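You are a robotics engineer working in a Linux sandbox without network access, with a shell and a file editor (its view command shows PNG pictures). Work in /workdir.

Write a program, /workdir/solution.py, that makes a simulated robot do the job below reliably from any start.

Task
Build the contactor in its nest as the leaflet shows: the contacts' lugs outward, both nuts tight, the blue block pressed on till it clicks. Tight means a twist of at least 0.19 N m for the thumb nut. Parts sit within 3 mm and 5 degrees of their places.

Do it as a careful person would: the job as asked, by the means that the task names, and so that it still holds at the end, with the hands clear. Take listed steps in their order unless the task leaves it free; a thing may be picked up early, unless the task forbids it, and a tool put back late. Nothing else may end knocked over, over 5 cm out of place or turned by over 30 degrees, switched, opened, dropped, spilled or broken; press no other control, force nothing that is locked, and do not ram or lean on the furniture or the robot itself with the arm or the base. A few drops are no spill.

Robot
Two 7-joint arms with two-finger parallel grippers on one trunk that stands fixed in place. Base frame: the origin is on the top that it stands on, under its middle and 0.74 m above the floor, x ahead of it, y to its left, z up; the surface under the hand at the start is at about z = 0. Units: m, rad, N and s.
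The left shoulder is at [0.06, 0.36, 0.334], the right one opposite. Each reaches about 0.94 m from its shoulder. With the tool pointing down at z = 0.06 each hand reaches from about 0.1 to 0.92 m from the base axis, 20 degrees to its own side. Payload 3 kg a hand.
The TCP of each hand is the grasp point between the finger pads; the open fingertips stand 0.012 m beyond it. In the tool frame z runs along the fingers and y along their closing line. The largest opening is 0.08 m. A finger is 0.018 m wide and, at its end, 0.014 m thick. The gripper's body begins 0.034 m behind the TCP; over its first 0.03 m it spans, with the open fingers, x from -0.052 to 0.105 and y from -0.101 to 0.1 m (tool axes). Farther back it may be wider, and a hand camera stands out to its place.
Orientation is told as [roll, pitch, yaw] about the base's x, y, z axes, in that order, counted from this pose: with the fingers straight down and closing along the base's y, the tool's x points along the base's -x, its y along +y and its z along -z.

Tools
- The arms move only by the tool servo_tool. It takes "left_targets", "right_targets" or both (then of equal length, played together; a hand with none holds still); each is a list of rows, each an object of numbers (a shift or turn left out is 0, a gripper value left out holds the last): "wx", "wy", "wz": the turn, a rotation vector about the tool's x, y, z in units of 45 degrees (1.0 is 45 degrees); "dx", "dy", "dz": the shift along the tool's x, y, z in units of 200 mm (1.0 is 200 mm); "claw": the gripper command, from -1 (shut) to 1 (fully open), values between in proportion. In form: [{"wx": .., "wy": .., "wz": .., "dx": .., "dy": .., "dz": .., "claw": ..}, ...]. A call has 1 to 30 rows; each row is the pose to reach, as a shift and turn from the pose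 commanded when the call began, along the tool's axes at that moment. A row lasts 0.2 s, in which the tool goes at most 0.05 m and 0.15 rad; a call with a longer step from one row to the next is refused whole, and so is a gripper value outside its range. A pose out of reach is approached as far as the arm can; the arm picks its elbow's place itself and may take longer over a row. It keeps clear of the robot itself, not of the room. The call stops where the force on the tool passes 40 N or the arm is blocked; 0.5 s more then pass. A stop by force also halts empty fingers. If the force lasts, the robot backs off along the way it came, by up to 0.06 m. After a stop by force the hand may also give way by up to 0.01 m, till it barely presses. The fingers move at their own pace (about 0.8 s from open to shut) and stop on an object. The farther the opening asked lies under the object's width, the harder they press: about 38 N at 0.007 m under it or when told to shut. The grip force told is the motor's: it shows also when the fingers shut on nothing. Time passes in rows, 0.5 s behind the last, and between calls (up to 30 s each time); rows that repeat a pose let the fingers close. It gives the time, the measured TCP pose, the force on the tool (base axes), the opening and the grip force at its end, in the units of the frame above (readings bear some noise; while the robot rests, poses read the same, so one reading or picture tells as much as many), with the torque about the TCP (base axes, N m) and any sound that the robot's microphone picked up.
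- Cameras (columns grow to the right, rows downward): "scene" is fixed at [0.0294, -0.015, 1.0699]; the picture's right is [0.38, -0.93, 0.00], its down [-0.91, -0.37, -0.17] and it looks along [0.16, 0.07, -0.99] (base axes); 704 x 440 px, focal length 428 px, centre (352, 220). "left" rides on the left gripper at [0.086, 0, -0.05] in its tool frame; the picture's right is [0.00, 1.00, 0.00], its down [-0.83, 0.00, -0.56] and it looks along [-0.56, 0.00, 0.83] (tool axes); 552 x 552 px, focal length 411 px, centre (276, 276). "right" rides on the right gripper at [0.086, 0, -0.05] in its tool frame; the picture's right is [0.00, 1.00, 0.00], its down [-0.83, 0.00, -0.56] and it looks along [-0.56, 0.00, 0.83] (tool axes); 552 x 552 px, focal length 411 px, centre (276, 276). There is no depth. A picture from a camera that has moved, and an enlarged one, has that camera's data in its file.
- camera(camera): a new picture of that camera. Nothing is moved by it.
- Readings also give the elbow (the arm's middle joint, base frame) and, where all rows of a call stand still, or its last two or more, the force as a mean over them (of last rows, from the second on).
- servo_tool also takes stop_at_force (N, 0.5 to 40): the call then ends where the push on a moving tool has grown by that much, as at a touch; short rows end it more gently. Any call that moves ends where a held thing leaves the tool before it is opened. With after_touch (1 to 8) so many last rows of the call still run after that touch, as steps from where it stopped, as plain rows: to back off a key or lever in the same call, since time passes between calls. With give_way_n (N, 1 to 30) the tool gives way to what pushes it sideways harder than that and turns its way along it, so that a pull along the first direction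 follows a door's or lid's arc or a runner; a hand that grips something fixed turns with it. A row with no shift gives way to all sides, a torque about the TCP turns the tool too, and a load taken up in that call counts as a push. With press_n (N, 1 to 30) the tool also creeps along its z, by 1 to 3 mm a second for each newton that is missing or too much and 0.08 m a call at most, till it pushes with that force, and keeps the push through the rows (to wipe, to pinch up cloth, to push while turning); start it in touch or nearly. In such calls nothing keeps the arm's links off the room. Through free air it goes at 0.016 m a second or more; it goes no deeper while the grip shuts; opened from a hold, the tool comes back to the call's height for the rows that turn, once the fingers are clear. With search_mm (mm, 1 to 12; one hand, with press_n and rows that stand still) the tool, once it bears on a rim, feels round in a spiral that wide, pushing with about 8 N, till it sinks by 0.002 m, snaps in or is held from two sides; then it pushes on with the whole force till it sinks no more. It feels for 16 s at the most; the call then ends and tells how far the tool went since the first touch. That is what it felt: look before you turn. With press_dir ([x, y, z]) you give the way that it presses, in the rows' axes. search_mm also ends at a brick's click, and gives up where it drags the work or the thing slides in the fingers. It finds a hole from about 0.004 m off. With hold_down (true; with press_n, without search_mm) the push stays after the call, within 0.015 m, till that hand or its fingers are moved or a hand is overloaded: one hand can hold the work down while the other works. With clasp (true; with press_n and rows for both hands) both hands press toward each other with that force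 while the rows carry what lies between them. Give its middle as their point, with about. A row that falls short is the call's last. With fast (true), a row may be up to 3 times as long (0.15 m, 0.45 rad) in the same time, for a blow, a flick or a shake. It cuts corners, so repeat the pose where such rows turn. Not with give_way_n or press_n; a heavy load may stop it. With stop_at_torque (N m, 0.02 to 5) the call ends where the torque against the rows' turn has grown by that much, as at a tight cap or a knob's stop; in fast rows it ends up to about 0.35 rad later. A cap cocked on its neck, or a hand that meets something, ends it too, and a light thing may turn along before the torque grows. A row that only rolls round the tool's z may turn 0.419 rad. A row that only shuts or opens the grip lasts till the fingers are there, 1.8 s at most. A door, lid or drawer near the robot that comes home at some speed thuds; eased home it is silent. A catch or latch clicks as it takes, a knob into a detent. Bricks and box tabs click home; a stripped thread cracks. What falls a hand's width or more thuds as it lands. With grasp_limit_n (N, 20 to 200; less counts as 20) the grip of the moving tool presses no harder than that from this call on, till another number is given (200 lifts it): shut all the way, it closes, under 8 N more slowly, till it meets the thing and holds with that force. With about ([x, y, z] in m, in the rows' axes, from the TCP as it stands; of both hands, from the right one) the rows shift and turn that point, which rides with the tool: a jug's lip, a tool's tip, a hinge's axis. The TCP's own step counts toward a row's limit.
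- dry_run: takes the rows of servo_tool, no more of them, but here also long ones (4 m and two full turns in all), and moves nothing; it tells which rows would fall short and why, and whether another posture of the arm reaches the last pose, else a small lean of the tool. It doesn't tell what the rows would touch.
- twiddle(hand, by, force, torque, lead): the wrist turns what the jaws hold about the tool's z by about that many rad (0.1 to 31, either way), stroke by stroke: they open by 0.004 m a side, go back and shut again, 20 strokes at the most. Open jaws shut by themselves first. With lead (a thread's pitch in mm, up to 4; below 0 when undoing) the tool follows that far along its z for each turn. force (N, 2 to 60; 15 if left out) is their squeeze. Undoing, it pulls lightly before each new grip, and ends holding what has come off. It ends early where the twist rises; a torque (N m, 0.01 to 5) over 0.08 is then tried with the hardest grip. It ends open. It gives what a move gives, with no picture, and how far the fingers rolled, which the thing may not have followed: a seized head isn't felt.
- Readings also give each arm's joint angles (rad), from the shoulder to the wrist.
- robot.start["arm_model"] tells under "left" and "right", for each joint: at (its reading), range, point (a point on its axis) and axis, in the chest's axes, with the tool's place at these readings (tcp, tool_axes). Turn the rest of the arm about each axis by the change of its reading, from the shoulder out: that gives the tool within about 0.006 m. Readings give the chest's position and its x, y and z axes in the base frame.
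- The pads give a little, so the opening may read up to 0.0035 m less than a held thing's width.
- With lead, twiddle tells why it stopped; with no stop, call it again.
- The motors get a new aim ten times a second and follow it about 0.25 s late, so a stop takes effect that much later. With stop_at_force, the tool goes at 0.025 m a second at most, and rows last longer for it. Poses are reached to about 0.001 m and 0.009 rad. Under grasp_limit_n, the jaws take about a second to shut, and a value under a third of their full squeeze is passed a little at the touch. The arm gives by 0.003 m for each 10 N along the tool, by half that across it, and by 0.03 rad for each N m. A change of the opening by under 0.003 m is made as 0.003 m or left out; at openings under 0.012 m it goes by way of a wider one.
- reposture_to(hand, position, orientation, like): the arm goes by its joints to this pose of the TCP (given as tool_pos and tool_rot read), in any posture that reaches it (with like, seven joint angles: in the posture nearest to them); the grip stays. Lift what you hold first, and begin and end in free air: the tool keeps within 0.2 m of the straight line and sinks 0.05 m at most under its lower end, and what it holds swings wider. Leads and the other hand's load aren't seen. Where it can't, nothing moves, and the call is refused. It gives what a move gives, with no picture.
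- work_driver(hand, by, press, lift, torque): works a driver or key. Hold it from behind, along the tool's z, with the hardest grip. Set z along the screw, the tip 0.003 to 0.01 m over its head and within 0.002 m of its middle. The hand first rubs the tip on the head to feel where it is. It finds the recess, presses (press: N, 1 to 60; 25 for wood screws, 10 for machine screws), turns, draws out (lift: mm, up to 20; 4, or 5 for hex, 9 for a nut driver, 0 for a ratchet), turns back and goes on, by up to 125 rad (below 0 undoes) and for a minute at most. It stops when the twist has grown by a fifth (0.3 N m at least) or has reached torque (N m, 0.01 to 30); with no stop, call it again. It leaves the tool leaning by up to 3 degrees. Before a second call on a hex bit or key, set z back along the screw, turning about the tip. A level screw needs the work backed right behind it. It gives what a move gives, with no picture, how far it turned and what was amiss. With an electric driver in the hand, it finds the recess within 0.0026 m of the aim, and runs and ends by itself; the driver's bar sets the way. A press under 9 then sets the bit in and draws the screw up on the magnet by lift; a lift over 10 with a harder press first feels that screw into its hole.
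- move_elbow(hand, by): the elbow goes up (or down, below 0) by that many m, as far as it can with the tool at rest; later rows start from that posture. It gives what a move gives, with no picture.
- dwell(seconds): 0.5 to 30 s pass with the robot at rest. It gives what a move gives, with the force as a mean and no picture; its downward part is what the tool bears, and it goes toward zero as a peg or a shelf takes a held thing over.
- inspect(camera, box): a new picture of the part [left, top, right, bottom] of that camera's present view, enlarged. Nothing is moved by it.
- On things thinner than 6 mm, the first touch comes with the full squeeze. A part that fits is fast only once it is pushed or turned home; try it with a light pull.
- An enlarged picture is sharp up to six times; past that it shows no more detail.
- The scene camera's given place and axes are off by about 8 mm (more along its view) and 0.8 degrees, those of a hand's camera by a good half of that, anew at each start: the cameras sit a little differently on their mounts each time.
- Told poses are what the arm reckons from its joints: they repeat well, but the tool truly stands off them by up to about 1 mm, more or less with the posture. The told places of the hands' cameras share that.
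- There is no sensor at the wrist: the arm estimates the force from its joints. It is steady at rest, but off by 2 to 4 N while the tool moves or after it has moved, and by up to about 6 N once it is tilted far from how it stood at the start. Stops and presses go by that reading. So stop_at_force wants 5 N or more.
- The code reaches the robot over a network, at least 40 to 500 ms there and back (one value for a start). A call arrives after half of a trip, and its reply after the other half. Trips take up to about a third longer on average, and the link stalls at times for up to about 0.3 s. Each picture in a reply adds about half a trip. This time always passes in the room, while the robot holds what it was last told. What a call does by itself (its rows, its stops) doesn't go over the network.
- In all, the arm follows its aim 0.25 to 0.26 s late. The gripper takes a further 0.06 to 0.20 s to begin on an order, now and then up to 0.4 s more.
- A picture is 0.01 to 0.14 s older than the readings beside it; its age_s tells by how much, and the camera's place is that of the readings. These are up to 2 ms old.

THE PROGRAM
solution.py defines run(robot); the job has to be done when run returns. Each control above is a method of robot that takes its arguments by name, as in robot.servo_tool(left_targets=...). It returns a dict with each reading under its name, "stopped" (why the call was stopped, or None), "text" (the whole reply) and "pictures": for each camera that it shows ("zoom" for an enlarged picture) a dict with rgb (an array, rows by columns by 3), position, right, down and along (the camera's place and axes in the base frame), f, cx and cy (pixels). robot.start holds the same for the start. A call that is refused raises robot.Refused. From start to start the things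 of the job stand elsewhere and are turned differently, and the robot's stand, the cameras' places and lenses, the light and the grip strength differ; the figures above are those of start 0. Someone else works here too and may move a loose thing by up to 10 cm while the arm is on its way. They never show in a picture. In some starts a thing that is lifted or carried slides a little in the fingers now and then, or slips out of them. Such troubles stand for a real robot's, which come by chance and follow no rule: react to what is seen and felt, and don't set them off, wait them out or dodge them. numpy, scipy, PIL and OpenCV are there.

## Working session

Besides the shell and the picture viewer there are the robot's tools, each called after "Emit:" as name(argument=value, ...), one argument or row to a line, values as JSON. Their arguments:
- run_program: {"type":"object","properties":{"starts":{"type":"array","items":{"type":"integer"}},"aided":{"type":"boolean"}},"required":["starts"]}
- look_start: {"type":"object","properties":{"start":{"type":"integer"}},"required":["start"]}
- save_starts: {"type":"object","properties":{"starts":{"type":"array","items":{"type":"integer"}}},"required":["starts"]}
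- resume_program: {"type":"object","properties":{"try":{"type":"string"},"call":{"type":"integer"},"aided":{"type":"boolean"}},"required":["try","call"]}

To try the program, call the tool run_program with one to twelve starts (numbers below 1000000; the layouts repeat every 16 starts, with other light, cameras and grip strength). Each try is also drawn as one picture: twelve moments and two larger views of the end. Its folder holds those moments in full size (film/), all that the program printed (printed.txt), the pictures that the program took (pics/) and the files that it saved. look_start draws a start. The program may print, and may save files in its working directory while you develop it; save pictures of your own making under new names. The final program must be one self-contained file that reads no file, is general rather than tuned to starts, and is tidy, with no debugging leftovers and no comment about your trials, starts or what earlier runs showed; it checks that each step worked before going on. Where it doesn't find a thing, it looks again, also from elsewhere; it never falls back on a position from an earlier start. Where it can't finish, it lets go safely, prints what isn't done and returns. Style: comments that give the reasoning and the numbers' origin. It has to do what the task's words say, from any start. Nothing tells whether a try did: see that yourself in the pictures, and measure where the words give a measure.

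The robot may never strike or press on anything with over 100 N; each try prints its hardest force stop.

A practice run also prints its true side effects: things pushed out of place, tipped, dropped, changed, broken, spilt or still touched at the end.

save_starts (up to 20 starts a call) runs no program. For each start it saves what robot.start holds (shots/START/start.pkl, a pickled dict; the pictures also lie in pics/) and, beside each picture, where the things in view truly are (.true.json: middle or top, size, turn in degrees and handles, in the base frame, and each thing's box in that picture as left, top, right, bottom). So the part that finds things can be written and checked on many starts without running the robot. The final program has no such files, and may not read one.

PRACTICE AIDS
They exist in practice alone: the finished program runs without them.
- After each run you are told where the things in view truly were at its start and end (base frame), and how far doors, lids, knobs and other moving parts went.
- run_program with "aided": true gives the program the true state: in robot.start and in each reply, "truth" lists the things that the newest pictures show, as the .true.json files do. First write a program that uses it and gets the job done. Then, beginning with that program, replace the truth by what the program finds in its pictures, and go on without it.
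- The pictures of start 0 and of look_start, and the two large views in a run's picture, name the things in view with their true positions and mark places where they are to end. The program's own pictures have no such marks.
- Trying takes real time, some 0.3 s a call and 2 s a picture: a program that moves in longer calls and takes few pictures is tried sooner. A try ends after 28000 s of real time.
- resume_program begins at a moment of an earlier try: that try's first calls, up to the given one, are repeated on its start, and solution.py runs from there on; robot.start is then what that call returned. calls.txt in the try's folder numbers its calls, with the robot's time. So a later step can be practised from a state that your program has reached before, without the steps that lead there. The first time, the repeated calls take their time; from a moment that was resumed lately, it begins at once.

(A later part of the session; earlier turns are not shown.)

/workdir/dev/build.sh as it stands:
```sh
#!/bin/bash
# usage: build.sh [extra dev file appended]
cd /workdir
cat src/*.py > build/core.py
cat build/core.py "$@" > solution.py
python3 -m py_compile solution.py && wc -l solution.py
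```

Emit:
run_program(
  starts=[73,75,79,80,81,83,84,86,88],
)

```text
start 73: the program ran to its end; ended at 1242 s after 682 calls; force stops 0; side effects: none; picture: runs/066_start73/film.png
truly, at the start (base frame, m): magnet coil middle [0.457, -0.114, 0.014], turned -99.0 degrees; return spring middle [0.362, -0.184, 0.007], turned 97.0 degrees; contact carrier middle [0.259, 0.202, 0.02], turned -38.0 degrees; contact bridge middle [0.34, 0.059, 0.006], turned -120.0 degrees; contact bridge middle [0.305, -0.23, 0.006], turned -115.0 degrees; contact bridge middle [0.211, -0.243, 0.006], turned 21.0 degrees; terminal rail middle [0.138, 0.201, 0.011], turned 87.0 degrees; fixed contact middle [0.127, -0.032, 0.01], turned 90.0 degrees; fixed contact middle [0.172, 0.051, 0.01], turned 178.0 degrees; terminal rail middle [0.335, 0.329, 0.011], turned 19.0 degrees; fixed contact middle [0.356, -0.297, 0.01], turned -168.0 degrees; fixed contact middle [0.173, -0.113, 0.01], turned 16.0 degrees; fixed contact middle [0.416, 0.0, 0.01], turned -81.0 degrees; arc chute middle [0.421, 0.185, 0.02], turned -13.0 degrees; thumb nut middle [0.13, -0.144, 0.007], turned 175.0 degrees; thumb nut middle [0.248, -0.322, 0.007], turned 82.0 degrees
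truly, at the end (base frame, m): magnet coil middle [0.3, -0.05, 0.026], turned 180.0 degrees; return spring middle [0.3, -0.05, 0.047], turned 67.0 degrees; contact carrier middle [0.3, -0.05, 0.074], turned -90.0 degrees; contact bridge middle [0.3, -0.079, 0.089], turned -90.0 degrees; contact bridge middle [0.299, -0.049, 0.089], turned -90.0 degrees; contact bridge middle [0.3, -0.019, 0.089], turned 90.0 degrees; terminal rail middle [0.27, -0.05, 0.077], turned 90.0 degrees; fixed contact middle [0.331, -0.08, 0.085], turned 90.0 degrees; fixed contact middle [0.331, -0.02, 0.085], turned 89.0 degrees; fixed contact middle [0.331, -0.05, 0.085], turned 90.0 degrees; terminal rail middle [0.33, -0.05, 0.077], turned 90.0 degrees; fixed contact middle [0.269, -0.05, 0.086], turned -90.0 degrees; fixed contact middle [0.268, -0.08, 0.086], turned -90.0 degrees; fixed contact middle [0.269, -0.02, 0.086], turned -90.0 degrees; arc chute middle [0.3, -0.05, 0.095], turned -90.0 degrees; thumb nut middle [0.3, -0.108, 0.115], turned 125.0 degrees
Setback: the left arm stopped on its way: stopped in row 7 (left hand): the held thing left the tool; the commanded pose is now the measured one
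The contactor is built.

start 75: the program ran to its end; ended at 1407 s after 773 calls; force stops 1, the hardest at 40 N; side effects: none; picture: runs/066_start75/film.png
truly, at the start (base frame, m): magnet coil middle [0.476, 0.292, 0.014], turned 36.0 degrees; return spring middle [0.397, -0.068, 0.007], turned -177.0 degrees; contact carrier middle [0.391, 0.334, 0.02], turned 71.0 degrees; contact bridge middle [0.213, -0.179, 0.006], turned -129.0 degrees; contact bridge middle [0.207, -0.283, 0.006], turned 57.0 degrees; contact bridge middle [0.298, -0.263, 0.006], turned -151.0 degrees; terminal rail middle [0.267, 0.204, 0.011], turned 67.0 degrees; fixed contact middle [0.399, -0.379, 0.01], turned 137.0 degrees; fixed contact middle [0.438, -0.278, 0.01], turned 97.0 degrees; fixed contact middle [0.113, 0.035, 0.01], turned -104.0 degrees; terminal rail middle [0.076, 0.225, 0.011], turned 6.0 degrees; fixed contact middle [0.125, -0.042, 0.01], turned 26.0 degrees; fixed contact middle [0.274, -0.192, 0.01], turned -162.0 degrees; fixed contact middle [0.17, -0.031, 0.01], turned -176.0 degrees; arc chute middle [0.39, 0.109, 0.02], turned -123.0 degrees; thumb nut middle [0.256, -0.448, 0.007], turned 113.0 degrees
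truly, at the end (base frame, m): contact bridge middle [0.249, -0.031, 0.089], turned -90.0 degrees; contact bridge middle [0.249, 0.03, 0.089], turned 90.0 degrees; contact bridge middle [0.25, -0.001, 0.089], turned 90.0 degrees; terminal rail middle [0.279, 0.0, 0.077], turned 90.0 degrees; fixed contact middle [0.28, 0.0, 0.086], turned 90.0 degrees; fixed contact middle [0.28, 0.029, 0.086], turned 90.0 degrees; fixed contact middle [0.219, 0.031, 0.085], turned -90.0 degrees; terminal rail middle [0.22, 0.001, 0.077], turned 90.0 degrees; fixed contact middle [0.28, -0.03, 0.086], turned 90.0 degrees; fixed contact middle [0.219, 0.001, 0.085], turned -90.0 degrees; fixed contact middle [0.22, -0.03, 0.085], turned -91.0 degrees; arc chute middle [0.25, 0.0, 0.095], turned -90.0 degrees; thumb nut middle [0.25, 0.058, 0.115], turned 39.0 degrees; thumb nut middle [0.25, -0.058, 0.115], turned 30.0 degrees; auxiliary block middle [0.25, 0.0, 0.121], turned 90.0 degrees
Setback: the left arm stopped on its way: stopped in row 6 (left hand): the held thing left the tool; the commanded pose is now the measured one
Setback: the fingers closed to 0.0 mm on the rail
Setback: the left arm stopped on its way: stopped in row 8 (left hand): the held thing left the tool; the commanded pose is now the measured one
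The contactor is built.

start 79: the program ran to its end; ended at 1298 s after 697 calls; force stops 0; side effects: none; picture: runs/066_start79/film.png
truly, at the start (base frame, m): magnet coil middle [0.359, 0.233, 0.014], turned 73.0 degrees; return spring middle [0.506, 0.366, 0.007], turned -43.0 degrees; contact carrier middle [0.288, 0.372, 0.02], turned 83.0 degrees; contact bridge middle [0.391, 0.01, 0.006], turned -124.0 degrees; contact bridge middle [0.37, -0.076, 0.006], turned -172.0 degrees; contact bridge middle [0.114, 0.047, 0.006], turned 44.0 degrees; terminal rail middle [0.275, 0.529, 0.011], turned 146.0 degrees; fixed contact middle [0.273, -0.306, 0.01], turned 25.0 degrees; fixed contact middle [0.447, -0.077, 0.01], turned -99.0 degrees; fixed contact middle [0.201, 0.078, 0.01], turned -113.0 degrees; terminal rail middle [0.166, 0.243, 0.011], turned -74.0 degrees; fixed contact middle [0.503, -0.257, 0.01], turned -95.0 degrees; fixed contact middle [0.182, -0.148, 0.01], turned 104.0 degrees; fixed contact middle [0.438, -0.23, 0.01], turned 73.0 degrees; arc chute middle [0.45, 0.208, 0.02], turned -70.0 degrees; thumb nut middle [0.254, -0.233, 0.007], turned 53.0 degrees
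truly, at the end (base frame, m): contact carrier middle [0.3, 0.1, 0.074], turned 90.0 degrees; contact bridge middle [0.3, 0.13, 0.089], turned -90.0 degrees; contact bridge middle [0.301, 0.099, 0.089], turned -90.0 degrees; contact bridge middle [0.3, 0.07, 0.089], turned -90.0 degrees; terminal rail middle [0.33, 0.1, 0.077], turned 90.0 degrees; fixed contact middle [0.332, 0.13, 0.086], turned 90.0 degrees; fixed contact middle [0.269, 0.13, 0.085], turned -89.0 degrees; fixed contact middle [0.27, 0.1, 0.085], turned -90.0 degrees; terminal rail middle [0.27, 0.1, 0.077], turned -90.0 degrees; fixed contact middle [0.27, 0.069, 0.085], turned -90.0 degrees; fixed contact middle [0.332, 0.1, 0.086], turned 90.0 degrees; fixed contact middle [0.332, 0.069, 0.086], turned 89.0 degrees; arc chute middle [0.3, 0.1, 0.095], turned -90.0 degrees; thumb nut middle [0.3, 0.158, 0.115], turned -72.0 degrees; thumb nut middle [0.3, 0.042, 0.115], turned 47.0 degrees; auxiliary block middle [0.3, 0.1, 0.121], turned 90.0 degrees
The contactor is built.

start 80: the program ran to its end; ended at 1265 s after 713 calls; force stops 0; side effects: none; picture: runs/066_start80/film.png
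truly, at the start (base frame, m): magnet coil middle [0.3, 0.317, 0.014], turned -12.0 degrees; return spring middle [0.442, 0.133, 0.007], turned -48.0 degrees; contact carrier middle [0.239, 0.444, 0.02], turned 132.0 degrees; contact bridge middle [0.369, -0.081, 0.006], turned 96.0 degrees; contact bridge middle [0.366, -0.15, 0.006], turned -35.0 degrees; contact bridge middle [0.251, -0.18, 0.006], turned 157.0 degrees; terminal rail middle [0.078, 0.163, 0.011], turned 91.0 degrees; fixed contact middle [0.12, 0.059, 0.01], turned 20.0 degrees; fixed contact middle [0.181, -0.248, 0.01], turned 59.0 degrees; fixed contact middle [0.154, -0.035, 0.01], turned -130.0 degrees; terminal rail middle [0.382, 0.448, 0.011], turned 160.0 degrees; fixed contact middle [0.396, 0.031, 0.01], turned 64.0 degrees; fixed contact middle [0.301, 0.011, 0.01], turned 18.0 degrees; fixed contact middle [0.335, -0.288, 0.01], turned 68.0 degrees; arc chute middle [0.412, 0.276, 0.02], turned 110.0 degrees; thumb nut middle [0.097, -0.078, 0.007], turned -80.0 degrees
truly, at the end (base frame, m): magnet coil middle [0.3, 0.149, 0.026], turned -180.0 degrees; contact carrier middle [0.3, 0.15, 0.074], turned 90.0 degrees; contact bridge middle [0.3, 0.15, 0.089], turned 90.0 degrees; contact bridge middle [0.3, 0.12, 0.089], turned -90.0 degrees; contact bridge middle [0.3, 0.18, 0.089], turned 90.0 degrees; terminal rail middle [0.27, 0.15, 0.077], turned 90.0 degrees; fixed contact middle [0.27, 0.12, 0.086], turned -90.0 degrees; fixed contact middle [0.27, 0.179, 0.086], turned -90.0 degrees; fixed contact middle [0.269, 0.149, 0.086], turned -90.0 degrees; terminal rail middle [0.33, 0.15, 0.077], turned 90.0 degrees; fixed contact middle [0.331, 0.119, 0.085], turned 89.0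 degrees; fixed contact middle [0.331, 0.149, 0.085], turned 89.0 degrees; fixed contact middle [0.331, 0.18, 0.085], turned 90.0 degrees; arc chute middle [0.3, 0.15, 0.095], turned 90.0 degrees; thumb nut middle [0.3, 0.208, 0.115], turned -147.0 degrees; thumb nut middle [0.3, 0.092, 0.115], turned 102.0 degrees
The contactor is built.

start 81: the program ran to its end; ended at 1396 s after 684 calls; force stops 0; side effects: none; picture: runs/066_start81/film.png
truly, at the start (base frame, m): magnet coil middle [0.228, 0.242, 0.014], turned 78.0 degrees; return spring middle [0.124, -0.029, 0.007], turned 38.0 degrees; contact carrier middle [0.309, 0.139, 0.02], turned -171.0 degrees; contact bridge middle [0.14, 0.133, 0.006], turned 23.0 degrees; contact bridge middle [0.398, -0.153, 0.006], turned 138.0 degrees; contact bridge middle [0.195, -0.06, 0.006], turned 13.0 degrees; terminal rail middle [0.271, 0.403, 0.011], turned 5.0 degrees; fixed contact middle [0.464, -0.279, 0.01], turned -138.0 degrees; fixed contact middle [0.288, -0.133, 0.01], turned 110.0 degrees; fixed contact middle [0.084, -0.107, 0.01], turned -88.0 degrees; terminal rail middle [0.529, 0.276, 0.011], turned 15.0 degrees; fixed contact middle [0.327, -0.224, 0.01], turned -117.0 degrees; fixed contact middle [0.424, -0.094, 0.01], turned -18.0 degrees; fixed contact middle [0.208, -0.404, 0.01], turned -109.0 degrees; arc chute middle [0.417, 0.14, 0.02], turned 75.0 degrees; thumb nut middle [0.253, -0.196, 0.007], turned -112.0 degrees
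truly, at the end (base frame, m): contact bridge middle [0.299, -0.029, 0.089], turned -90.0 degrees; terminal rail middle [0.33, 0.001, 0.077], turned -90.0 degrees; fixed contact middle [0.269, 0.031, 0.085], turned -90.0 degrees; fixed contact middle [0.33, 0.001, 0.086], turned 89.0 degrees; fixed contact middle [0.331, -0.029, 0.086], turned 90.0 degrees; terminal rail middle [0.269, 0.001, 0.077], turned -90.0 degrees; fixed contact middle [0.268, -0.029, 0.085], turned -90.0 degrees; fixed contact middle [0.331, 0.03, 0.086], turned 89.0 degrees; fixed contact middle [0.268, 0.001, 0.085], turned -90.0 degrees; arc chute middle [0.3, 0.0, 0.095], turned 90.0 degrees; thumb nut middle [0.3, -0.058, 0.115], turned -156.0 degrees; thumb nut middle [0.3, 0.058, 0.115], turned 64.0 degrees; auxiliary block middle [0.3, 0.0, 0.121], turned 90.0 degrees
The contactor is built.

start 83: the program ran to its end; ended at 2214 s after 1107 calls; force stops 0; side effects: none; picture: runs/066_start83/film.png
truly, at the start (base frame, m): magnet coil middle [0.516, 0.261, 0.014], turned 5.0 degrees; return spring middle [0.322, 0.117, 0.007], turned -125.0 degrees; contact bridge middle [0.217, -0.407, 0.006], turned -79.0 degrees; contact bridge middle [0.273, -0.227, 0.006], turned 174.0 degrees; contact bridge middle [0.209, -0.256, 0.006], turned -62.0 degrees; terminal rail middle [0.288, 0.267, 0.011], turned -107.0 degrees; fixed contact middle [0.406, -0.108, 0.01], turned -145.0 degrees; fixed contact middle [0.319, -0.189, 0.01], turned 154.0 degrees; fixed contact middle [0.269, -0.351, 0.01], turned 67.0 degrees; terminal rail middle [0.418, 0.19, 0.011], turned -72.0 degrees; fixed contact middle [0.369, -0.369, 0.01], turned 33.0 degrees; fixed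 contact middle [0.399, -0.26, 0.01], turned -88.0 degrees; fixed contact middle [0.372, -0.196, 0.01], turned 178.0 degrees; thumb nut middle [0.426, -0.448, 0.007], turned 121.0 degrees; thumb nut middle [0.179, -0.056, 0.007], turned 178.0 degrees; auxiliary block middle [0.443, -0.049, 0.013], turned 107.0 degrees
truly, at the end (base frame, m): contact bridge middle [0.301, -0.08, 0.089], turned -90.0 degrees; terminal rail middle [0.331, -0.05, 0.077], turned -90.0 degrees; fixed contact middle [0.27, -0.019, 0.085], turned -90.0 degrees; fixed contact middle [0.27, -0.05, 0.085], turned -89.0 degrees; fixed contact middle [0.332, -0.08, 0.086], turned 90.0 degrees; terminal rail middle [0.271, -0.049, 0.077], turned -90.0 degrees; fixed contact middle [0.332, -0.02, 0.086], turned 90.0 degrees; fixed contact middle [0.27, -0.079, 0.085], turned -90.0 degrees; fixed contact middle [0.332, -0.05, 0.086], turned 90.0 degrees; arc chute middle [0.301, -0.049, 0.095], turned -90.0 degrees; thumb nut middle [0.3, 0.008, 0.115], turned 48.0 degrees; thumb nut middle [0.3, -0.108, 0.115], turned 108.0 degrees; auxiliary block middle [0.3, -0.049, 0.121], turned 89.0 degrees
Setback: the contact stops 9 mm over its seat
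Setback: the contact stops 9 mm over its seat
Setback: the contact stops 9 mm over its seat
Setback: the bridge stops 12 mm over its seat
Setback: the bridge stops 9 mm over its seat
Setback: the block stops 6 mm over its seat
The contactor is built.

start 84: the program ran to its end; ended at 1455 s after 733 calls; force stops 1, the hardest at 41 N; side effects: none; picture: runs/066_start84/film.png
truly, at the start (base frame, m): magnet coil middle [0.458, 0.103, 0.014], turned -66.0 degrees; return spring middle [0.426, 0.015, 0.007], turned -73.0 degrees; contact carrier middle [0.26, 0.304, 0.02], turned -75.0 degrees; contact bridge middle [0.224, -0.189, 0.006], turned 115.0 degrees; contact bridge middle [0.246, -0.261, 0.006], turned 107.0 degrees; contact bridge middle [0.404, -0.061, 0.006], turned -109.0 degrees; terminal rail middle [0.055, 0.173, 0.011], turned -83.0 degrees; fixed contact middle [0.191, -0.314, 0.01], turned -128.0 degrees; fixed contact middle [0.474, -0.121, 0.01], turned -88.0 degrees; fixed contact middle [0.31, -0.106, 0.01], turned 130.0 degrees; terminal rail middle [0.216, 0.421, 0.011], turned -31.0 degrees; fixed contact middle [0.145, -0.084, 0.01], turned -143.0 degrees; fixed contact middle [0.132, 0.039, 0.01], turned 147.0 degrees; fixed contact middle [0.472, -0.057, 0.01], turned 45.0 degrees; arc chute middle [0.391, 0.371, 0.02], turned -156.0 degrees; thumb nut middle [0.086, -0.197, 0.007], turned -88.0 degrees
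truly, at the end (base frame, m): contact carrier middle [0.3, 0.101, 0.074], turned -90.0 degrees; contact bridge middle [0.299, 0.13, 0.089], turned 90.0 degrees; contact bridge middle [0.3, 0.07, 0.089], turned 91.0 degrees; contact bridge middle [0.3, 0.1, 0.089], turned -90.0 degrees; terminal rail middle [0.33, 0.1, 0.077], turned -90.0 degrees; fixed contact middle [0.269, 0.13, 0.085], turned -89.0 degrees; fixed contact middle [0.269, 0.1, 0.085], turned -89.0 degrees; fixed contact middle [0.331, 0.07, 0.086], turned 90.0 degrees; terminal rail middle [0.27, 0.1, 0.077], turned 90.0 degrees; fixed contact middle [0.268, 0.07, 0.085], turned -89.0 degrees; fixed contact middle [0.331, 0.099, 0.086], turned 90.0 degrees; fixed contact middle [0.33, 0.13, 0.086], turned 90.0 degrees; arc chute middle [0.3, 0.1, 0.095], turned -90.0 degrees; thumb nut middle [0.3, 0.158, 0.115], turned -177.0 degrees; thumb nut middle [0.3, 0.042, 0.115], turned 134.0 degrees; auxiliary block middle [0.299, 0.1, 0.121], turned -90.0 degrees
The contactor is built.

start 86: the program ran to its end; ended at 1272 s after 675 calls; force stops 0; side effects: none; picture: runs/066_start86/film.png
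truly, at the start (base frame, m): magnet coil middle [0.027, 0.215, 0.014], turned -93.0 degrees; return spring middle [0.446, 0.031, 0.007], turned -146.0 degrees; contact carrier middle [0.186, 0.1, 0.02], turned 85.0 degrees; contact bridge middle [0.47, -0.196, 0.006], turned 12.0 degrees; contact bridge middle [0.456, -0.063, 0.006], turned -68.0 degrees; contact bridge middle [0.238, -0.321, 0.006], turned 19.0 degrees; terminal rail middle [0.422, 0.122, 0.011], turned 8.0 degrees; fixed contact middle [0.352, -0.267, 0.01], turned -164.0 degrees; fixed contact middle [0.206, 0.003, 0.01], turned 58.0 degrees; fixed contact middle [0.211, -0.141, 0.01], turned -133.0 degrees; terminal rail middle [0.43, 0.352, 0.011], turned -93.0 degrees; fixed contact middle [0.304, -0.343, 0.01], turned 4.0 degrees; fixed contact middle [0.414, -0.32, 0.01], turned -173.0 degrees; fixed contact middle [0.151, -0.071, 0.01], turned 151.0 degrees; arc chute middle [0.404, 0.211, 0.02], turned -161.0 degrees; thumb nut middle [0.471, -0.343, 0.007], turned 4.0 degrees
truly, at the end (base frame, m): contact carrier middle [0.3, -0.001, 0.074], turned 90.0 degrees; contact bridge middle [0.3, -0.031, 0.089], turned 90.0 degrees; contact bridge middle [0.3, 0.029, 0.089], turned -90.0 degrees; contact bridge middle [0.3, -0.001, 0.089], turned 90.0 degrees; terminal rail middle [0.271, -0.001, 0.077], turned -90.0 degrees; fixed contact middle [0.27, -0.001, 0.086], turned -90.0 degrees; fixed contact middle [0.27, 0.029, 0.086], turned -90.0 degrees; fixed contact middle [0.27, -0.031, 0.086], turned -89.0 degrees; terminal rail middle [0.33, 0.0, 0.077], turned -90.0 degrees; fixed contact middle [0.331, 0.029, 0.085], turned 91.0 degrees; fixed contact middle [0.331, 0.0, 0.085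], turned 91.0 degrees; fixed contact middle [0.331, -0.03, 0.085], turned 90.0 degrees; arc chute middle [0.3, 0.0, 0.095], turned -90.0 degrees; thumb nut middle [0.301, 0.058, 0.115], turned -67.0 degrees; thumb nut middle [0.301, -0.058, 0.115], turned -98.0 degrees; auxiliary block middle [0.301, 0.0, 0.121], turned 90.0 degrees
The contactor is built.

start 88: the program ran to its end; ended at 1321 s after 750 calls; force stops 0; side effects: none; picture: runs/066_start88/film.png
truly, at the start (base frame, m): magnet coil middle [0.24, 0.226, 0.014], turned 10.0 degrees; return spring middle [0.206, -0.013, 0.007], turned -52.0 degrees; contact carrier middle [0.181, 0.353, 0.02], turned 121.0 degrees; contact bridge middle [0.147, -0.234, 0.006], turned 26.0 degrees; contact bridge middle [0.074, -0.091, 0.006], turned -77.0 degrees; contact bridge middle [0.442, 0.017, 0.006], turned 85.0 degrees; terminal rail middle [0.382, 0.329, 0.011], turned 171.0 degrees; fixed contact middle [0.438, 0.1, 0.01], turned -179.0 degrees; fixed contact middle [0.198, -0.098, 0.01], turned -150.0 degrees; fixed contact middle [0.194, 0.149, 0.01], turned 19.0 degrees; terminal rail middle [0.442, 0.454, 0.011], turned 69.0 degrees; fixed contact middle [0.418, -0.105, 0.01], turned 13.0 degrees; fixed contact middle [0.493, -0.179, 0.01], turned -48.0 degrees; fixed contact middle [0.31, -0.126, 0.01], turned 110.0 degrees; arc chute middle [0.403, 0.228, 0.02], turned 156.0 degrees; thumb nut middle [0.385, -0.358, 0.007], turned -79.0 degrees
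truly, at the end (base frame, m): terminal rail middle [0.27, 0.05, 0.077], turned 90.0 degrees; fixed contact middle [0.33, 0.02, 0.085], turned 91.0 degrees; fixed contact middle [0.269, 0.05, 0.086], turned -90.0 degrees; fixed contact middle [0.331, 0.049, 0.085], turned 89.0 degrees; terminal rail middle [0.33, 0.05, 0.077], turned 90.0 degrees; fixed contact middle [0.269, 0.02, 0.086], turned -91.0 degrees; fixed contact middle [0.269, 0.08, 0.086], turned -90.0 degrees; fixed contact middle [0.331, 0.08, 0.085], turned 89.0 degrees; arc chute middle [0.3, 0.05, 0.095], turned 90.0 degrees; thumb nut middle [0.3, 0.108, 0.115], turned -146.0 degrees; thumb nut middle [0.3, -0.008, 0.115], turned 171.0 degrees; auxiliary block middle [0.3, 0.05, 0.121], turned 89.0 degrees
Setback: the right arm stopped on its way: stopped in row 4 (right hand): the held thing left the tool; the commanded pose is now the measured one
Setback: the spring has turned in the fingers
The contactor is built.
```

```bash
cd /workdir && dev/build.sh dev/wrap.py dev/opt.py
```

```text
2659 solution.py
```

Emit:
run_program(
  starts=[83,84,75],
)

```text
start 83: the program ran to its end; ended at 2302 s after 1226 calls; force stops 0; side effects: none; picture: runs/067_start83/film.png
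truly, at the start (base frame, m): magnet coil middle [0.516, 0.261, 0.014], turned 5.0 degrees; return spring middle [0.322, 0.117, 0.007], turned -125.0 degrees; contact bridge middle [0.217, -0.407, 0.006], turned -79.0 degrees; contact bridge middle [0.273, -0.227, 0.006], turned 174.0 degrees; contact bridge middle [0.209, -0.256, 0.006], turned -62.0 degrees; terminal rail middle [0.288, 0.267, 0.011], turned -107.0 degrees; fixed contact middle [0.406, -0.108, 0.01], turned -145.0 degrees; fixed contact middle [0.319, -0.189, 0.01], turned 154.0 degrees; fixed contact middle [0.269, -0.351, 0.01], turned 67.0 degrees; terminal rail middle [0.418, 0.19, 0.011], turned -72.0 degrees; fixed contact middle [0.369, -0.369, 0.01], turned 33.0 degrees; fixed contact middle [0.399, -0.26, 0.01], turned -88.0 degrees; fixed contact middle [0.372, -0.196, 0.01], turned 178.0 degrees; thumb nut middle [0.426, -0.448, 0.007], turned 121.0 degrees; thumb nut middle [0.179, -0.056, 0.007], turned 178.0 degrees; auxiliary block middle [0.443, -0.049, 0.013], turned 107.0 degrees
truly, at the end (base frame, m): contact carrier middle [0.3, -0.049, 0.074], turned 90.0 degrees; contact bridge middle [0.3, -0.02, 0.089], turned -90.0 degrees; contact bridge middle [0.3, -0.049, 0.089], turned 88.0 degrees; contact bridge middle [0.3, -0.08, 0.089], turned -90.0 degrees; terminal rail middle [0.331, -0.05, 0.077], turned -90.0 degrees; fixed contact middle [0.332, -0.02, 0.086], turned 90.0 degrees; fixed contact middle [0.332, -0.05, 0.086], turned 90.0 degrees; fixed contact middle [0.27, -0.08, 0.085], turned -90.0 degrees; terminal rail middle [0.271, -0.05, 0.077], turned -90.0 degrees; fixed contact middle [0.332, -0.08, 0.086], turned 90.0 degrees; fixed contact middle [0.27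, -0.05, 0.085], turned -90.0 degrees; fixed contact middle [0.27, -0.02, 0.085], turned -88.0 degrees; arc chute middle [0.3, -0.05, 0.095], turned 90.0 degrees; thumb nut middle [0.3, 0.008, 0.115], turned 47.0 degrees; thumb nut middle [0.3, -0.108, 0.115], turned 110.0 degrees; auxiliary block middle [0.3, -0.05, 0.121], turned 90.0 degrees
Setback: the spring stops 4 mm over its seat
Setback: the contact stops 9 mm over its seat
Setback: the contact stops 9 mm over its seat
Setback: the contact stops 9 mm over its seat
Setback: the bridge stops 9 mm over its seat
Setback: the bridge stops 8 mm over its seat
Setback: the bridge stops 9 mm over its seat
BUILT

start 84: the program ran to its end; ended at 1428 s after 717 calls; force stops 0; side effects: none; picture: runs/067_start84/film.png
truly, at the start (base frame, m): magnet coil middle [0.458, 0.103, 0.014], turned -66.0 degrees; return spring middle [0.426, 0.015, 0.007], turned -73.0 degrees; contact carrier middle [0.26, 0.304, 0.02], turned -75.0 degrees; contact bridge middle [0.224, -0.189, 0.006], turned 115.0 degrees; contact bridge middle [0.246, -0.261, 0.006], turned 107.0 degrees; contact bridge middle [0.404, -0.061, 0.006], turned -109.0 degrees; terminal rail middle [0.055, 0.173, 0.011], turned -83.0 degrees; fixed contact middle [0.191, -0.314, 0.01], turned -128.0 degrees; fixed contact middle [0.474, -0.121, 0.01], turned -88.0 degrees; fixed contact middle [0.31, -0.106, 0.01], turned 130.0 degrees; terminal rail middle [0.216, 0.421, 0.011], turned -31.0 degrees; fixed contact middle [0.145, -0.084, 0.01], turned -143.0 degrees; fixed contact middle [0.132, 0.039, 0.01], turned 147.0 degrees; fixed contact middle [0.472, -0.057, 0.01], turned 45.0 degrees; arc chute middle [0.391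, 0.371, 0.02], turned -156.0 degrees; thumb nut middle [0.086, -0.197, 0.007], turned -88.0 degrees
truly, at the end (base frame, m): contact carrier middle [0.3, 0.101, 0.074], turned -90.0 degrees; contact bridge middle [0.3, 0.101, 0.089], turned 90.0 degrees; contact bridge middle [0.301, 0.131, 0.089], turned 90.0 degrees; contact bridge middle [0.3, 0.071, 0.089], turned -91.0 degrees; terminal rail middle [0.33, 0.1, 0.077], turned -90.0 degrees; fixed contact middle [0.269, 0.13, 0.085], turned -90.0 degrees; fixed contact middle [0.269, 0.1, 0.085], turned -90.0 degrees; fixed contact middle [0.332, 0.07, 0.086], turned 89.0 degrees; terminal rail middle [0.27, 0.1, 0.077], turned 90.0 degrees; fixed contact middle [0.269, 0.07, 0.085], turned -90.0 degrees; fixed contact middle [0.332, 0.099, 0.086], turned 89.0 degrees; fixed contact middle [0.331, 0.13, 0.086], turned 89.0 degrees; arc chute middle [0.301, 0.1, 0.095], turned -90.0 degrees; thumb nut middle [0.3, 0.158, 0.115], turned -180.0 degrees; thumb nut middle [0.3, 0.042, 0.115], turned 155.0 degrees; auxiliary block middle [0.301, 0.1, 0.121], turned -90.0 degrees
BUILT

start 75: the program ran to its end; ended at 1727 s after 948 calls; force stops 0; side effects: none; picture: runs/067_start75/film.png
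truly, at the start (base frame, m): magnet coil middle [0.476, 0.292, 0.014], turned 36.0 degrees; return spring middle [0.397, -0.068, 0.007], turned -177.0 degrees; contact carrier middle [0.391, 0.334, 0.02], turned 71.0 degrees; contact bridge middle [0.213, -0.179, 0.006], turned -129.0 degrees; contact bridge middle [0.207, -0.283, 0.006], turned 57.0 degrees; contact bridge middle [0.298, -0.263, 0.006], turned -151.0 degrees; terminal rail middle [0.267, 0.204, 0.011], turned 67.0 degrees; fixed contact middle [0.399, -0.379, 0.01], turned 137.0 degrees; fixed contact middle [0.438, -0.278, 0.01], turned 97.0 degrees; fixed contact middle [0.113, 0.035, 0.01], turned -104.0 degrees; terminal rail middle [0.076, 0.225, 0.011], turned 6.0 degrees; fixed contact middle [0.125, -0.042, 0.01], turned 26.0 degrees; fixed contact middle [0.274, -0.192, 0.01], turned -162.0 degrees; fixed contact middle [0.17, -0.031, 0.01], turned -176.0 degrees; arc chute middle [0.39, 0.109, 0.02], turned -123.0 degrees; thumb nut middle [0.256, -0.448, 0.007], turned 113.0 degrees
truly, at the end (base frame, m): terminal rail middle [0.28, 0.0, 0.077], turned 90.0 degrees; fixed contact middle [0.219, 0.0, 0.085], turned -90.0 degrees; fixed contact middle [0.28, 0.03, 0.086], turned 90.0 degrees; fixed contact middle [0.219, 0.03, 0.085], turned -90.0 degrees; terminal rail middle [0.22, 0.0, 0.077], turned 90.0 degrees; fixed contact middle [0.281, 0.0, 0.086], turned 90.0 degrees; fixed contact middle [0.22, -0.03, 0.085], turned -90.0 degrees; fixed contact middle [0.281, -0.03, 0.086], turned 91.0 degrees; arc chute middle [0.249, -0.001, 0.095], turned -90.0 degrees; thumb nut middle [0.25, -0.058, 0.115], turned 74.0 degrees; thumb nut middle [0.25, 0.058, 0.115], turned 80.0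 degrees; auxiliary block middle [0.249, -0.001, 0.121], turned -90.0 degrees
Setback: the contact has turned in the fingers
Setback: the right arm stopped on its way: stopped in row 8 (right hand): the held thing left the tool; the commanded pose is now the measured one
Setback: the right arm stopped on its way: stopped in row 1 (right hand): the held thing left the tool; the commanded pose is now the measured one
Setback: the left arm stopped on its way: stopped in row 5 (left hand): the held thing left the tool; the commanded pose is now the measured one
Setback: the left arm stopped on its way: stopped in row 4 (left hand): the held thing left the tool; the commanded pose is now the measured one
Setback: the right arm stopped on its way: stopped in row 7 (right hand): the held thing left the tool; the commanded pose is now the measured one
Setback: the left arm stopped on its way: stopped in row 24 (left hand): the held thing left the tool; the commanded pose is now the measured one
BUILT
```

```bash
cd /workdir && cp /tmp/solution_final5.py solution.py && grep "gauge\|calibrated\|END" runs/067_*/dev.log runs/065_*/dev.log | cut -c1-150; grep -v "NEAR\|\[dry\|short\|checkpoint" runs/067_start83/dev.log | sed -n 5,110p | cut -c1-150
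```

```text
runs/067_start75/dev.log:  47    calibrated 4 0.80 0.79 0.78 0.79
runs/067_start75/dev.log:  47 gauge right -2.4 -0.6 -0.3 -0.2 -0.3 -0.2 frame 250.0 -1.0 -0.0 0.0 -0.0 89.8 nest 0.0 -0.0 -0.0 -0.0 0.0 -0.0
runs/067_start75/dev.log:  65    calibrated 4 0.77 0.78 0.77 0.77
runs/067_start75/dev.log:  65 gauge left -1.8 0.1 4.6 -0.2 0.2 0.1 frame 251.6 0.2 -0.0 0.0 -0.0 89.9 nest -0.0 -0.0 -0.0 0.0 0.0 -0.0
runs/067_start75/dev.log: 948 END real 1528 cpu 182
runs/067_start83/dev.log:  45    calibrated 4 0.79 0.79 0.75 0.78
runs/067_start83/dev.log:  45 gauge right 2.6 -0.3 7.0 -0.1 0.1 0.1 frame 301.1 -50.7 0.2 -0.0 0.0 90.2 nest -0.1 0.0 -0.0 0.0 -0.0 -0.1
runs/067_start83/dev.log:  63    calibrated 4 0.73 0.78 0.77 0.75
runs/067_start83/dev.log:  63 gauge left 1.4 -1.7 5.9 0.6 0.0 -1.2 frame 301.4 -47.2 0.2 -0.0 -0.0 90.5 nest 0.0 0.0 -0.0 0.0 0.0 0.0
runs/067_start83/dev.log:1226 END real 2001 cpu 152
runs/067_start84/dev.log:  47    calibrated 4 0.78 0.77 0.73 0.76
runs/067_start84/dev.log:  47 gauge right 1.7 1.0 2.4 0.0 0.6 0.6 frame 299.6 99.7 -0.1 0.0 -0.0 90.0 nest 0.1 0.1 -0.0 -0.0 0.0 -0.0
runs/067_start84/dev.log:  64    calibrated 4 0.74 0.79 0.80 0.77
runs/067_start84/dev.log:  64 gauge left 0.9 1.1 -3.0 0.6 0.1 -0.2 frame 300.9 99.5 -0.1 0.0 -0.0 89.9 nest 0.0 -0.0 -0.0 0.0 0.0 -0.0
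runs/067_start84/dev.log: 717 END real 1205 cpu 97
runs/065_start176/dev.log:  46    calibrated 4 0.79 0.79 0.79 0.79
runs/065_start176/dev.log:  46 gauge right 0.6 1.7 -4.6 0.0 0.6 0.1 frame 298.7 149.9 -0.0 -0.0 0.0 90.1 nest 0.0 0.0 -0.0 -0.0 -0.0 -0.1
runs/065_start176/dev.log:  63    calibrated 4 0.73 0.80 0.79 0.74
runs/065_start176/dev.log:  63 gauge left 0.1 0.5 -0.0 0.1 0.3 -0.3 frame 299.4 148.1 -0.0 -0.0 0.0 90.2 nest -0.0 -0.2 -0.0 -0.0 -0.0 -0.0
runs/065_start176/dev.log: 770 END real 1731 cpu 118
runs/065_start178/dev.log:  46    calibrated 4 0.79 0.78 0.76 0.77
runs/065_start178/dev.log:  46 gauge right -2.0 -0.1 2.2 0.1 0.2 -0.1 frame 300.2 50.0 0.2 0.0 0.0 89.9 nest 0.1 0.2 -0.0 -0.0 0.0 -0.0
runs/065_start178/dev.log:  63    calibrated 4 0.78 0.79 0.79 0.77
runs/065_start178/dev.log:  63 gauge left 0.1 3.0 2.4 -0.1 0.3 -0.4 frame 301.1 51.1 0.2 0.0 -0.0 89.9 nest -0.0 -0.0 -0.0 -0.0 0.0 0.0
runs/065_start178/dev.log: 704 END real 1555 cpu 114
runs/065_start179/dev.log:  46    calibrated 4 0.81 0.76 0.76 0.78
runs/065_start179/dev.log:  46 gauge right 1.5 1.9 -1.9 0.1 -0.0 -0.1 frame 301.1 -50.2 -0.2 -0.0 -0.0 90.2 nest -0.1 0.1 -0.0 0.0 -0.0 -0.1
runs/065_start179/dev.log:  63    calibrated 4 0.71 0.77 0.72 0.72
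runs/065_start179/dev.log:  63 gauge left -5.5 -1.2 -4.7 -0.0 0.1 0.1 frame 301.3 -48.5 -0.2 -0.0 -0.0 90.1 nest -0.1 0.1 -0.0 0.0 0.0 0.0
runs/065_start179/dev.log: 754 END real 1574 cpu 98
runs/065_start180/dev.log:  45    calibrated 4 0.68 0.72 0.72 0.75
runs/065_start180/dev.log:  45 gauge right -1.0 1.5 -1.5 -0.4 0.2 -0.2 frame 299.2 101.2 -0.1 0.0 -0.0 89.8 nest 0.0 0.1 -0.0 0.0 0.0 -0.0
runs/065_start180/dev.log:  62    calibrated 4 0.76 0.80 0.81 0.81
runs/065_start180/dev.log:  62 gauge left -1.0 -0.4 -11.1 0.0 0.1 -0.0 frame 297.5 99.8 -0.1 0.0 -0.0 89.8 nest 0.0 -0.0 -0.0 -0.0 0.0 -0.0
runs/065_start180/dev.log: 727 END real 1753 cpu 117
runs/065_start182/dev.log:  45    calibrated 4 0.78 0.75 0.76 0.75
runs/065_start182/dev.log:  45 gauge right -0.6 2.9 -2.5 0.1 0.0 -0.6 frame 300.9 0.2 -0.2 -0.0 0.0 89.6 nest -0.1 0.1 -0.0 -0.0 -0.0 -0.0
runs/065_start182/dev.log:  63    calibrated 4 0.75 0.77 0.77 0.76
runs/065_start182/dev.log:  63 gauge left 0.8 1.8 1.7 -0.1 0.4 -0.1 frame 299.5 1.3 -0.2 -0.0 0.0 90.0 nest -0.1 0.1 -0.0 0.0 -0.0 -0.0
runs/065_start182/dev.log: 731 END real 1591 cpu 95
runs/065_start183/dev.log:  45    calibrated 4 0.77 0.75 0.72 0.77
runs/065_start183/dev.log:  45 gauge right -1.7 -1.3 -4.6 0.1 -0.1 0.1 frame 300.4 51.0 -0.2 -0.0 -0.0 90.0 nest -0.0 -0.0 -0.0 0.0 0.0 -0.1
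runs/065_start183/dev.log:  63    calibrated 4 0.77 0.78 0.77 0.74
runs/065_start183/dev.log:  63 gauge left 1.2 0.8 -5.8 0.2 -0.0 -0.2 frame 298.2 51.3 -0.2 -0.0 -0.0 89.9 nest -0.1 0.0 -0.0 0.0 0.0 0.0
runs/065_start183/dev.log: 776 END real 1635 cpu 108
runs/065_start187/dev.log:  46    calibrated 4 0.79 0.78 0.77 0.77
runs/065_start187/dev.log:  46 gauge right 3.0 -1.1 5.4 0.3 -0.2 -0.1 frame 250.3 0.7 0.2 -0.0 -0.0 89.8 nest 0.0 -0.0 -0.0 0.0 0.0 -0.0
runs/065_start187/dev.log:  63    calibrated 4 0.76 0.76 0.75 0.75
runs/065_start187/dev.log:  63 gauge left -5.7 1.8 4.4 0.4 0.2 0.1 frame 248.9 0.6 0.2 -0.0 -0.0 90.0 nest -0.1 0.0 -0.0 0.0 0.0 -0.0
runs/065_start187/dev.log: 758 END real 1673 cpu 113
runs/065_start188/dev.log:  46    calibrated 4 0.70 0.73 0.68 0.74
runs/065_start188/dev.log:  46 gauge right -2.5 6.5 -7.7 0.5 -0.1 0.3 frame 300.3 147.4 0.3 -0.0 0.0 89.7 nest -0.1 0.2 0.0 0.0 -0.0 -0.1
runs/065_start188/dev.log:  63    calibrated 4 0.68 0.78 0.78 0.71
runs/065_start188/dev.log:  63 gauge left -0.7 -2.5 4.6 -0.2 0.2 0.3 frame 301.8 149.6 0.3 -0.0 0.0 90.0 nest -0.0 -0.2 -0.0 -0.0 0.0 0.0
runs/065_start188/dev.log: 886 END real 1826 cpu 138
runs/065_start190/dev.log:  45    calibrated 4 0.78 0.78 0.74 0.78
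runs/065_start190/dev.log:  45 gauge right 3.6 -0.1 -6.3 -0.1 -0.1 -0.1 frame 300.6 100.8 -0.1 -0.0 -0.0 89.8 nest -0.0 0.2 -0.0 0.0 0.0 -0.1
runs/065_start190/dev.log:  63    calibrated 4 0.78 0.81 0.81 0.79
runs/065_start190/dev.log:  63 gauge left 2.1 1.6 -6.8 -0.2 0.2 0.2 frame 298.5 100.4 -0.1 -0.0 -0.0 90.1 nest -0.0 -0.0 -0.0 0.0 0.0 0.0
runs/065_start190/dev.log: 745 END real 1644 cpu 141
  63    calibrated 4 0.73 0.78 0.77 0.75
  63 gauge left 1.4 -1.7 5.9 0.6 0.0 -1.2 frame 301.4 -47.2 0.2 -0.0 -0.0 90.5 nest 0.0 0.0 -0.0 0.0 0.0 0.0
  63 stock leaflet (600,-31,-0) 89d missing {} 18 [('contact', '(369,-369,0) 33d'), ('bridge', '(209,-257,0) 118d'), ('nut', '(429,-448,-0) 0d'), ('co
  65 PICK contact left (372,-198,0) 179d w 2.9 hand (374,-181,26) -1d tilt 15 -> MAT (400,-180,0) -90d drop None rest 0 0
  68    not sighted contact pic 29
  78    took -2.3 1.3 -0.7 0.5 0.4 -0.5 z 0.3 sup 0.66 open 2.2 pic 32
  82    held -2.2 1.3 -0.7 0.5 0.4 -0.4 sup 0.73 open 2.2 pic 33
  87    gone contact (369,-369,0) 33d pic 34
  87    new contact (369,-374,0) 34d rest 0 pic 34
  89 PICK block left (446,-43,-0) 108d w 39.8 hand (446,-43,24) -162d -> MAT (440,80,0) 90d drop None rest 0 0
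  98    took 0.7 1.1 0.7 0.2 -0.4 0.7 z 0.9 sup 0.72 open 39.5 pic 37
 102    held 0.7 1.1 0.8 0.2 -0.4 0.7 sup 0.95 open 39.5 pic 38
 104    [servo_tool stopped: stopped in row 5 (left hand): the force on the tool changed by as much as was asked; the c]
 109 PICK contact left (406,-106,0) -145d w 20.8 hand (400,-98,17) 125d tilt 30 -> MAT (240,140,0) -150d drop None rest 0 0
 118    took 0.5 0.9 0.2 0.6 0.2 1.4 z 0.2 sup 0.72 open 20.2 pic 42
 122    held 0.4 0.9 0.1 0.7 0.3 1.5 sup 0.81 open 20.2 pic 43
 124    [servo_tool stopped: stopped in row 5 (left hand): the force on the tool changed by as much as was asked; the c]
 129 PICK contact left (317,-191,0) 155d w 20.8 hand (322,-180,17) 65d tilt 15 -> MAT (340,-220,0) 150d drop None rest 0 0
 137    took -0.5 1.0 0.2 0.4 -0.4 0.7 z 0.8 sup 0.72 open 20.4 pic 46
 141    held -0.7 1.0 0.0 0.4 -0.2 0.7 sup 0.89 open 20.4 pic 47
 143    [servo_tool stopped: stopped in row 5 (left hand): the force on the tool changed by as much as was asked; the c]
 147 PICK coil left (518,267,-0) 6d w 42 hand (517,273,34) 96d -> (0,0,12) -90d drop 0.0 rest 0 0
 156    took 0.2 1.2 1.2 -0.2 0.1 0.8 z 1.6 sup 0.83 open 41.7 pic 51
 160    held 0.3 1.2 1.3 -0.2 0.1 0.9 sup 0.85 open 41.7 pic 52
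 160       off 2.5 1.8 47.7 0.2 -0.4 1.1 frame sup 0.76 F [0.9, 1.0, -0.9]
 162    held 0.3 1.2 1.3 -0.2 0.1 0.9 sup 0.86 open 41.7 pic 53
 162       off -0.1 -0.1 41.0 -0.1 0.2 -0.0 frame sup 0.76 F [1.4, 0.1, -0.9]
 164    held 0.2 1.2 1.3 -0.2 0.1 0.9 sup 0.88 open 41.7 pic 54
 164       off 0.0 -0.2 36.8 -0.2 0.2 0.0 frame sup 0.74 F [-0.4, -1.2, 0.2]
 166    held 0.2 1.2 1.3 -0.2 0.1 0.9 sup 0.61 open 41.7 pic 55
 166       off 0.3 -0.3 -0.0 0.0 0.2 0.0 frame sup 0.67 F [-1.4, -1.4, 4.8]
 166    left -0.0
 169    SITS coil 0.6 -0.2 0.3 -0.4 -0.1 0.1 sup 0.90 0.51 0.47 0.36 0.25 pic 56
 170 PICK spring left (324,121,0) 0d w 31.6 hand (324,121,16) 60d -> (0,0,40) -100d drop 0.0 rest 0 0
 179    took -1.4 1.4 0.3 0.1 -0.2 -0.0 z 0.2 sup 0.67 open 30.2 pic 59
 183    held -1.3 1.4 0.3 0.1 -0.1 0.0 sup 0.67 open 30.2 pic 60
 183       off -0.2 1.5 21.3 0.5 -0.2 0.0 frame sup 0.81 F [-1.4, 0.0, -1.0]
 185    held -1.3 1.4 0.4 0.2 -0.1 0.0 sup 0.67 open 30.2 pic 61
 185       off -0.1 -0.5 13.4 -0.4 -0.4 -0.0 frame sup 0.86 F [0.0, 1.2, 1.6]
 187    held -1.3 1.3 0.4 0.2 -0.1 0.0 sup 0.66 open 30.2 pic 62
 187       off -0.1 -0.6 9.1 0.3 0.2 -0.0 frame sup 0.83 F [-0.4, -1.1, 0.8]
 188    [servo_tool stopped: stopped in row 6 (left hand): the force on the tool changed by as much as was asked; the c]
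 189    held -1.2 1.3 0.5 0.2 0.1 0.0 sup 0.67 open 30.2 pic 63
 189       off 0.0 -0.9 4.2 -0.3 0.4 -0.0 frame sup 0.83 F [2.1, -1.0, 1.5]
 189    left 4.2
 191    held -1.2 1.3 0.5 0.2 0.1 0.0 sup 0.65 open 30.2 pic 64
 191       off 0.0 -1.0 9.1 -0.4 0.5 -0.0 frame sup 0.85 F [-0.1, -0.5, -0.7]
 193    held -1.2 1.3 0.5 0.2 0.1 0.0 sup 0.66 open 30.2 pic 65
 193       off 0.2 0.1 8.8 -0.1 -0.1 -0.0 frame sup 0.83 F [0.0, 0.8, -1.2]
 194    [servo_tool stopped: stopped in row 5 (left hand): the force on the tool changed by as much as was asked; the c]
 195    held -1.1 1.4 0.5 0.1 0.3 0.0 sup 0.61 open 30.2 pic 66
 195       off -0.0 0.1 4.3 -0.2 -0.1 -0.0 frame sup 0.82 F [-0.4, -0.1, 1.7]
 195    left 4.3
 197    held -1.1 1.3 0.5 0.1 0.3 0.0 sup 0.66 open 30.2 pic 67
 197       off -0.0 0.3 8.2 -0.2 -0.0 -0.0 frame sup 0.83 F [-0.7, -1.1, 0.4]
 199    held -1.1 1.3 0.5 0.1 0.3 0.0 sup 0.64 open 30.2 pic 68
 199       off -0.3 -0.6 8.2 -0.3 -0.0 -0.0 frame sup 0.83 F [-0.6, 0.5, -0.3]
 200    [servo_tool stopped: stopped in row 5 (left hand): the force on the tool changed by as much as was asked; the c]
 201    held -1.1 1.4 0.5 0.1 0.4 0.0 sup 0.62 open 30.2 pic 69
 201       off -0.2 -1.4 4.3 0.3 -0.1 -0.0 frame sup 0.83 F [1.0, -0.3, 2.1]
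 201    left 4.3
 203    held -1.1 1.3 0.5 0.1 0.3 0.0 sup 0.65 open 30.2 pic 70
 203       off -0.9 -1.0 9.1 0.3 -0.1 -0.0 frame sup 0.86 F [-2.4, -0.9, -2.6]
 205    held -1.1 1.3 0.5 0.1 0.3 0.0 sup 0.65 open 30.2 pic 71
 205       off 0.4 -0.3 8.3 -0.2 -0.0 -0.0 frame sup 0.81 F [-2.0, 0.7, -0.8]
 207    held -1.1 1.3 0.5 0.1 0.3 0.0 sup 0.65 open 30.2 pic 72
 207       off -0.3 0.9 9.2 -0.2 -0.0 -0.0 frame sup 0.84 F [0.5, -0.1, -1.2]
 208    [servo_tool stopped: stopped in row 6 (left hand): the force on the tool changed by as much as was asked; the c]
 209    held -1.1 1.3 0.6 0.1 0.4 0.0 sup 0.63 open 30.2 pic 73
 209       off 0.5 0.5 4.3 -0.2 -0.0 -0.0 frame sup 0.82 F [-0.8, -0.8, 2.0]
 209    left 4.3
 211    held -1.1 1.3 0.5 0.1 0.4 0.0 sup 0.67 open 30.2 pic 74
 211       off 0.5 0.5 8.2 -0.2 0.0 -0.0 frame sup 0.82 F [-0.3, -0.5, -1.6]
 213    held -1.1 1.3 0.5 0.1 0.3 0.0 sup 0.64 open 30.2 pic 75
 213       off 0.9 -0.1 8.7 -0.1 0.0 -0.0 frame sup 0.82 F [-0.5, 0.4, -0.6]
 214    [servo_tool stopped: stopped in row 5 (left hand): the force on the tool changed by as much as was asked; the c]
 215    held -1.1 1.3 0.5 0.1 0.4 0.0 sup 0.62 open 30.2 pic 76
 215       off 0.8 -0.6 4.3 -0.2 -0.0 -0.0 frame sup 0.80 F [1.5, 0.6, 0.9]
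 215    left 4.3
 217    held -1.1 1.3 0.5 0.1 0.4 0.0 sup 0.66 open 30.2 pic 77
 217       off 0.8 -0.6 8.3 -0.2 0.0 -0.0 frame sup 0.84 F [-0.4, -0.3, -4.3]
 219    held -1.1 1.3 0.5 0.1 0.3 0.0 sup 0.64 open 30.2 pic 78
 219       off -1.1 -0.1 9.1 -0.1 0.0 -0.0 frame sup 0.84 F [0.0, -0.3, -2.7]
 220    [servo_tool stopped: stopped in row 5 (left hand): the force on the tool changed by as much as was asked; the c]
 221    held -1.0 1.4 0.6 0.1 0.6 0.0 sup 0.61 open 30.2 pic 79
 221       off -1.0 -0.2 4.2 -0.4 0.1 -0.0 frame sup 0.84 F [1.6, -1.4, 1.0]
 221    left 4.2
 222 >> Setback: the spring stops 4 mm over its seat
 222 RECOVER at (300,-49,66) 51d gripping True
 227    held -0.9 1.4 0.6 0.0 0.7 0.0 sup 0.75 open 30.2 pic 80
 229    [servo_tool stopped: stopped in row 5 (left hand): the force on the tool changed by as much as was asked; the c]
 233 PICK spring left (362,101,0) 0d w 31.6 hand (362,101,16) 40d -> (0,0,40) -80d drop 0.0 rest 0 0
 240    took -0.5 1.3 1.4 -0.1 0.1 -0.0 z 0.6 sup 0.62 open 31.6 pic 83
 244    held -0.3 1.3 1.4 0.0 0.2 -0.0 sup 0.71 open 31.6 pic 84
 244       off 1.8 2.3 21.1 0.1 0.1 0.0 frame sup 0.85 F [-0.8, -0.4, 1.4]
 246    held -0.3 1.3 1.4 0.1 0.1 -0.0 sup 0.71 open 31.6 pic 85
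 246       off -1.1 -0.9 13.4 0.1 0.2 0.0 frame sup 0.87 F [-0.1, -0.2, 2.0]
 248    held -0.4 1.2 1.4 0.2 0.1 -0.0 sup 0.68 open 31.6 pic 86
 248       off -0.0 0.3 9.1 0.2 0.2 0.0 frame sup 0.83 F [0.6, 2.0, 1.4]
 249    [servo_tool stopped: stopped in row 5 (left hand): the force on the tool changed by as much as was asked; the c]
 250    held -0.3 1.2 1.5 0.1 0.4 0.0 sup 0.63 open 31.6 pic 87
 250       off -0.0 -0.1 4.6 0.0 0.3 0.0 frame sup 0.83 F [2.3, -0.4, 1.6]
 250    left 4.6
 252    held -0.2 1.2 1.5 0.1 0.5 0.0 sup 0.69 open 31.6 pic 88
 252       off -0.0 -0.0 7.9 -0.1 0.4 0.0 frame sup 0.84 F [1.7, -0.4, -0.7]
 253    [servo_tool stopped: stopped in row 4 (left hand): the force on the tool changed by as much as was asked; the c]
```

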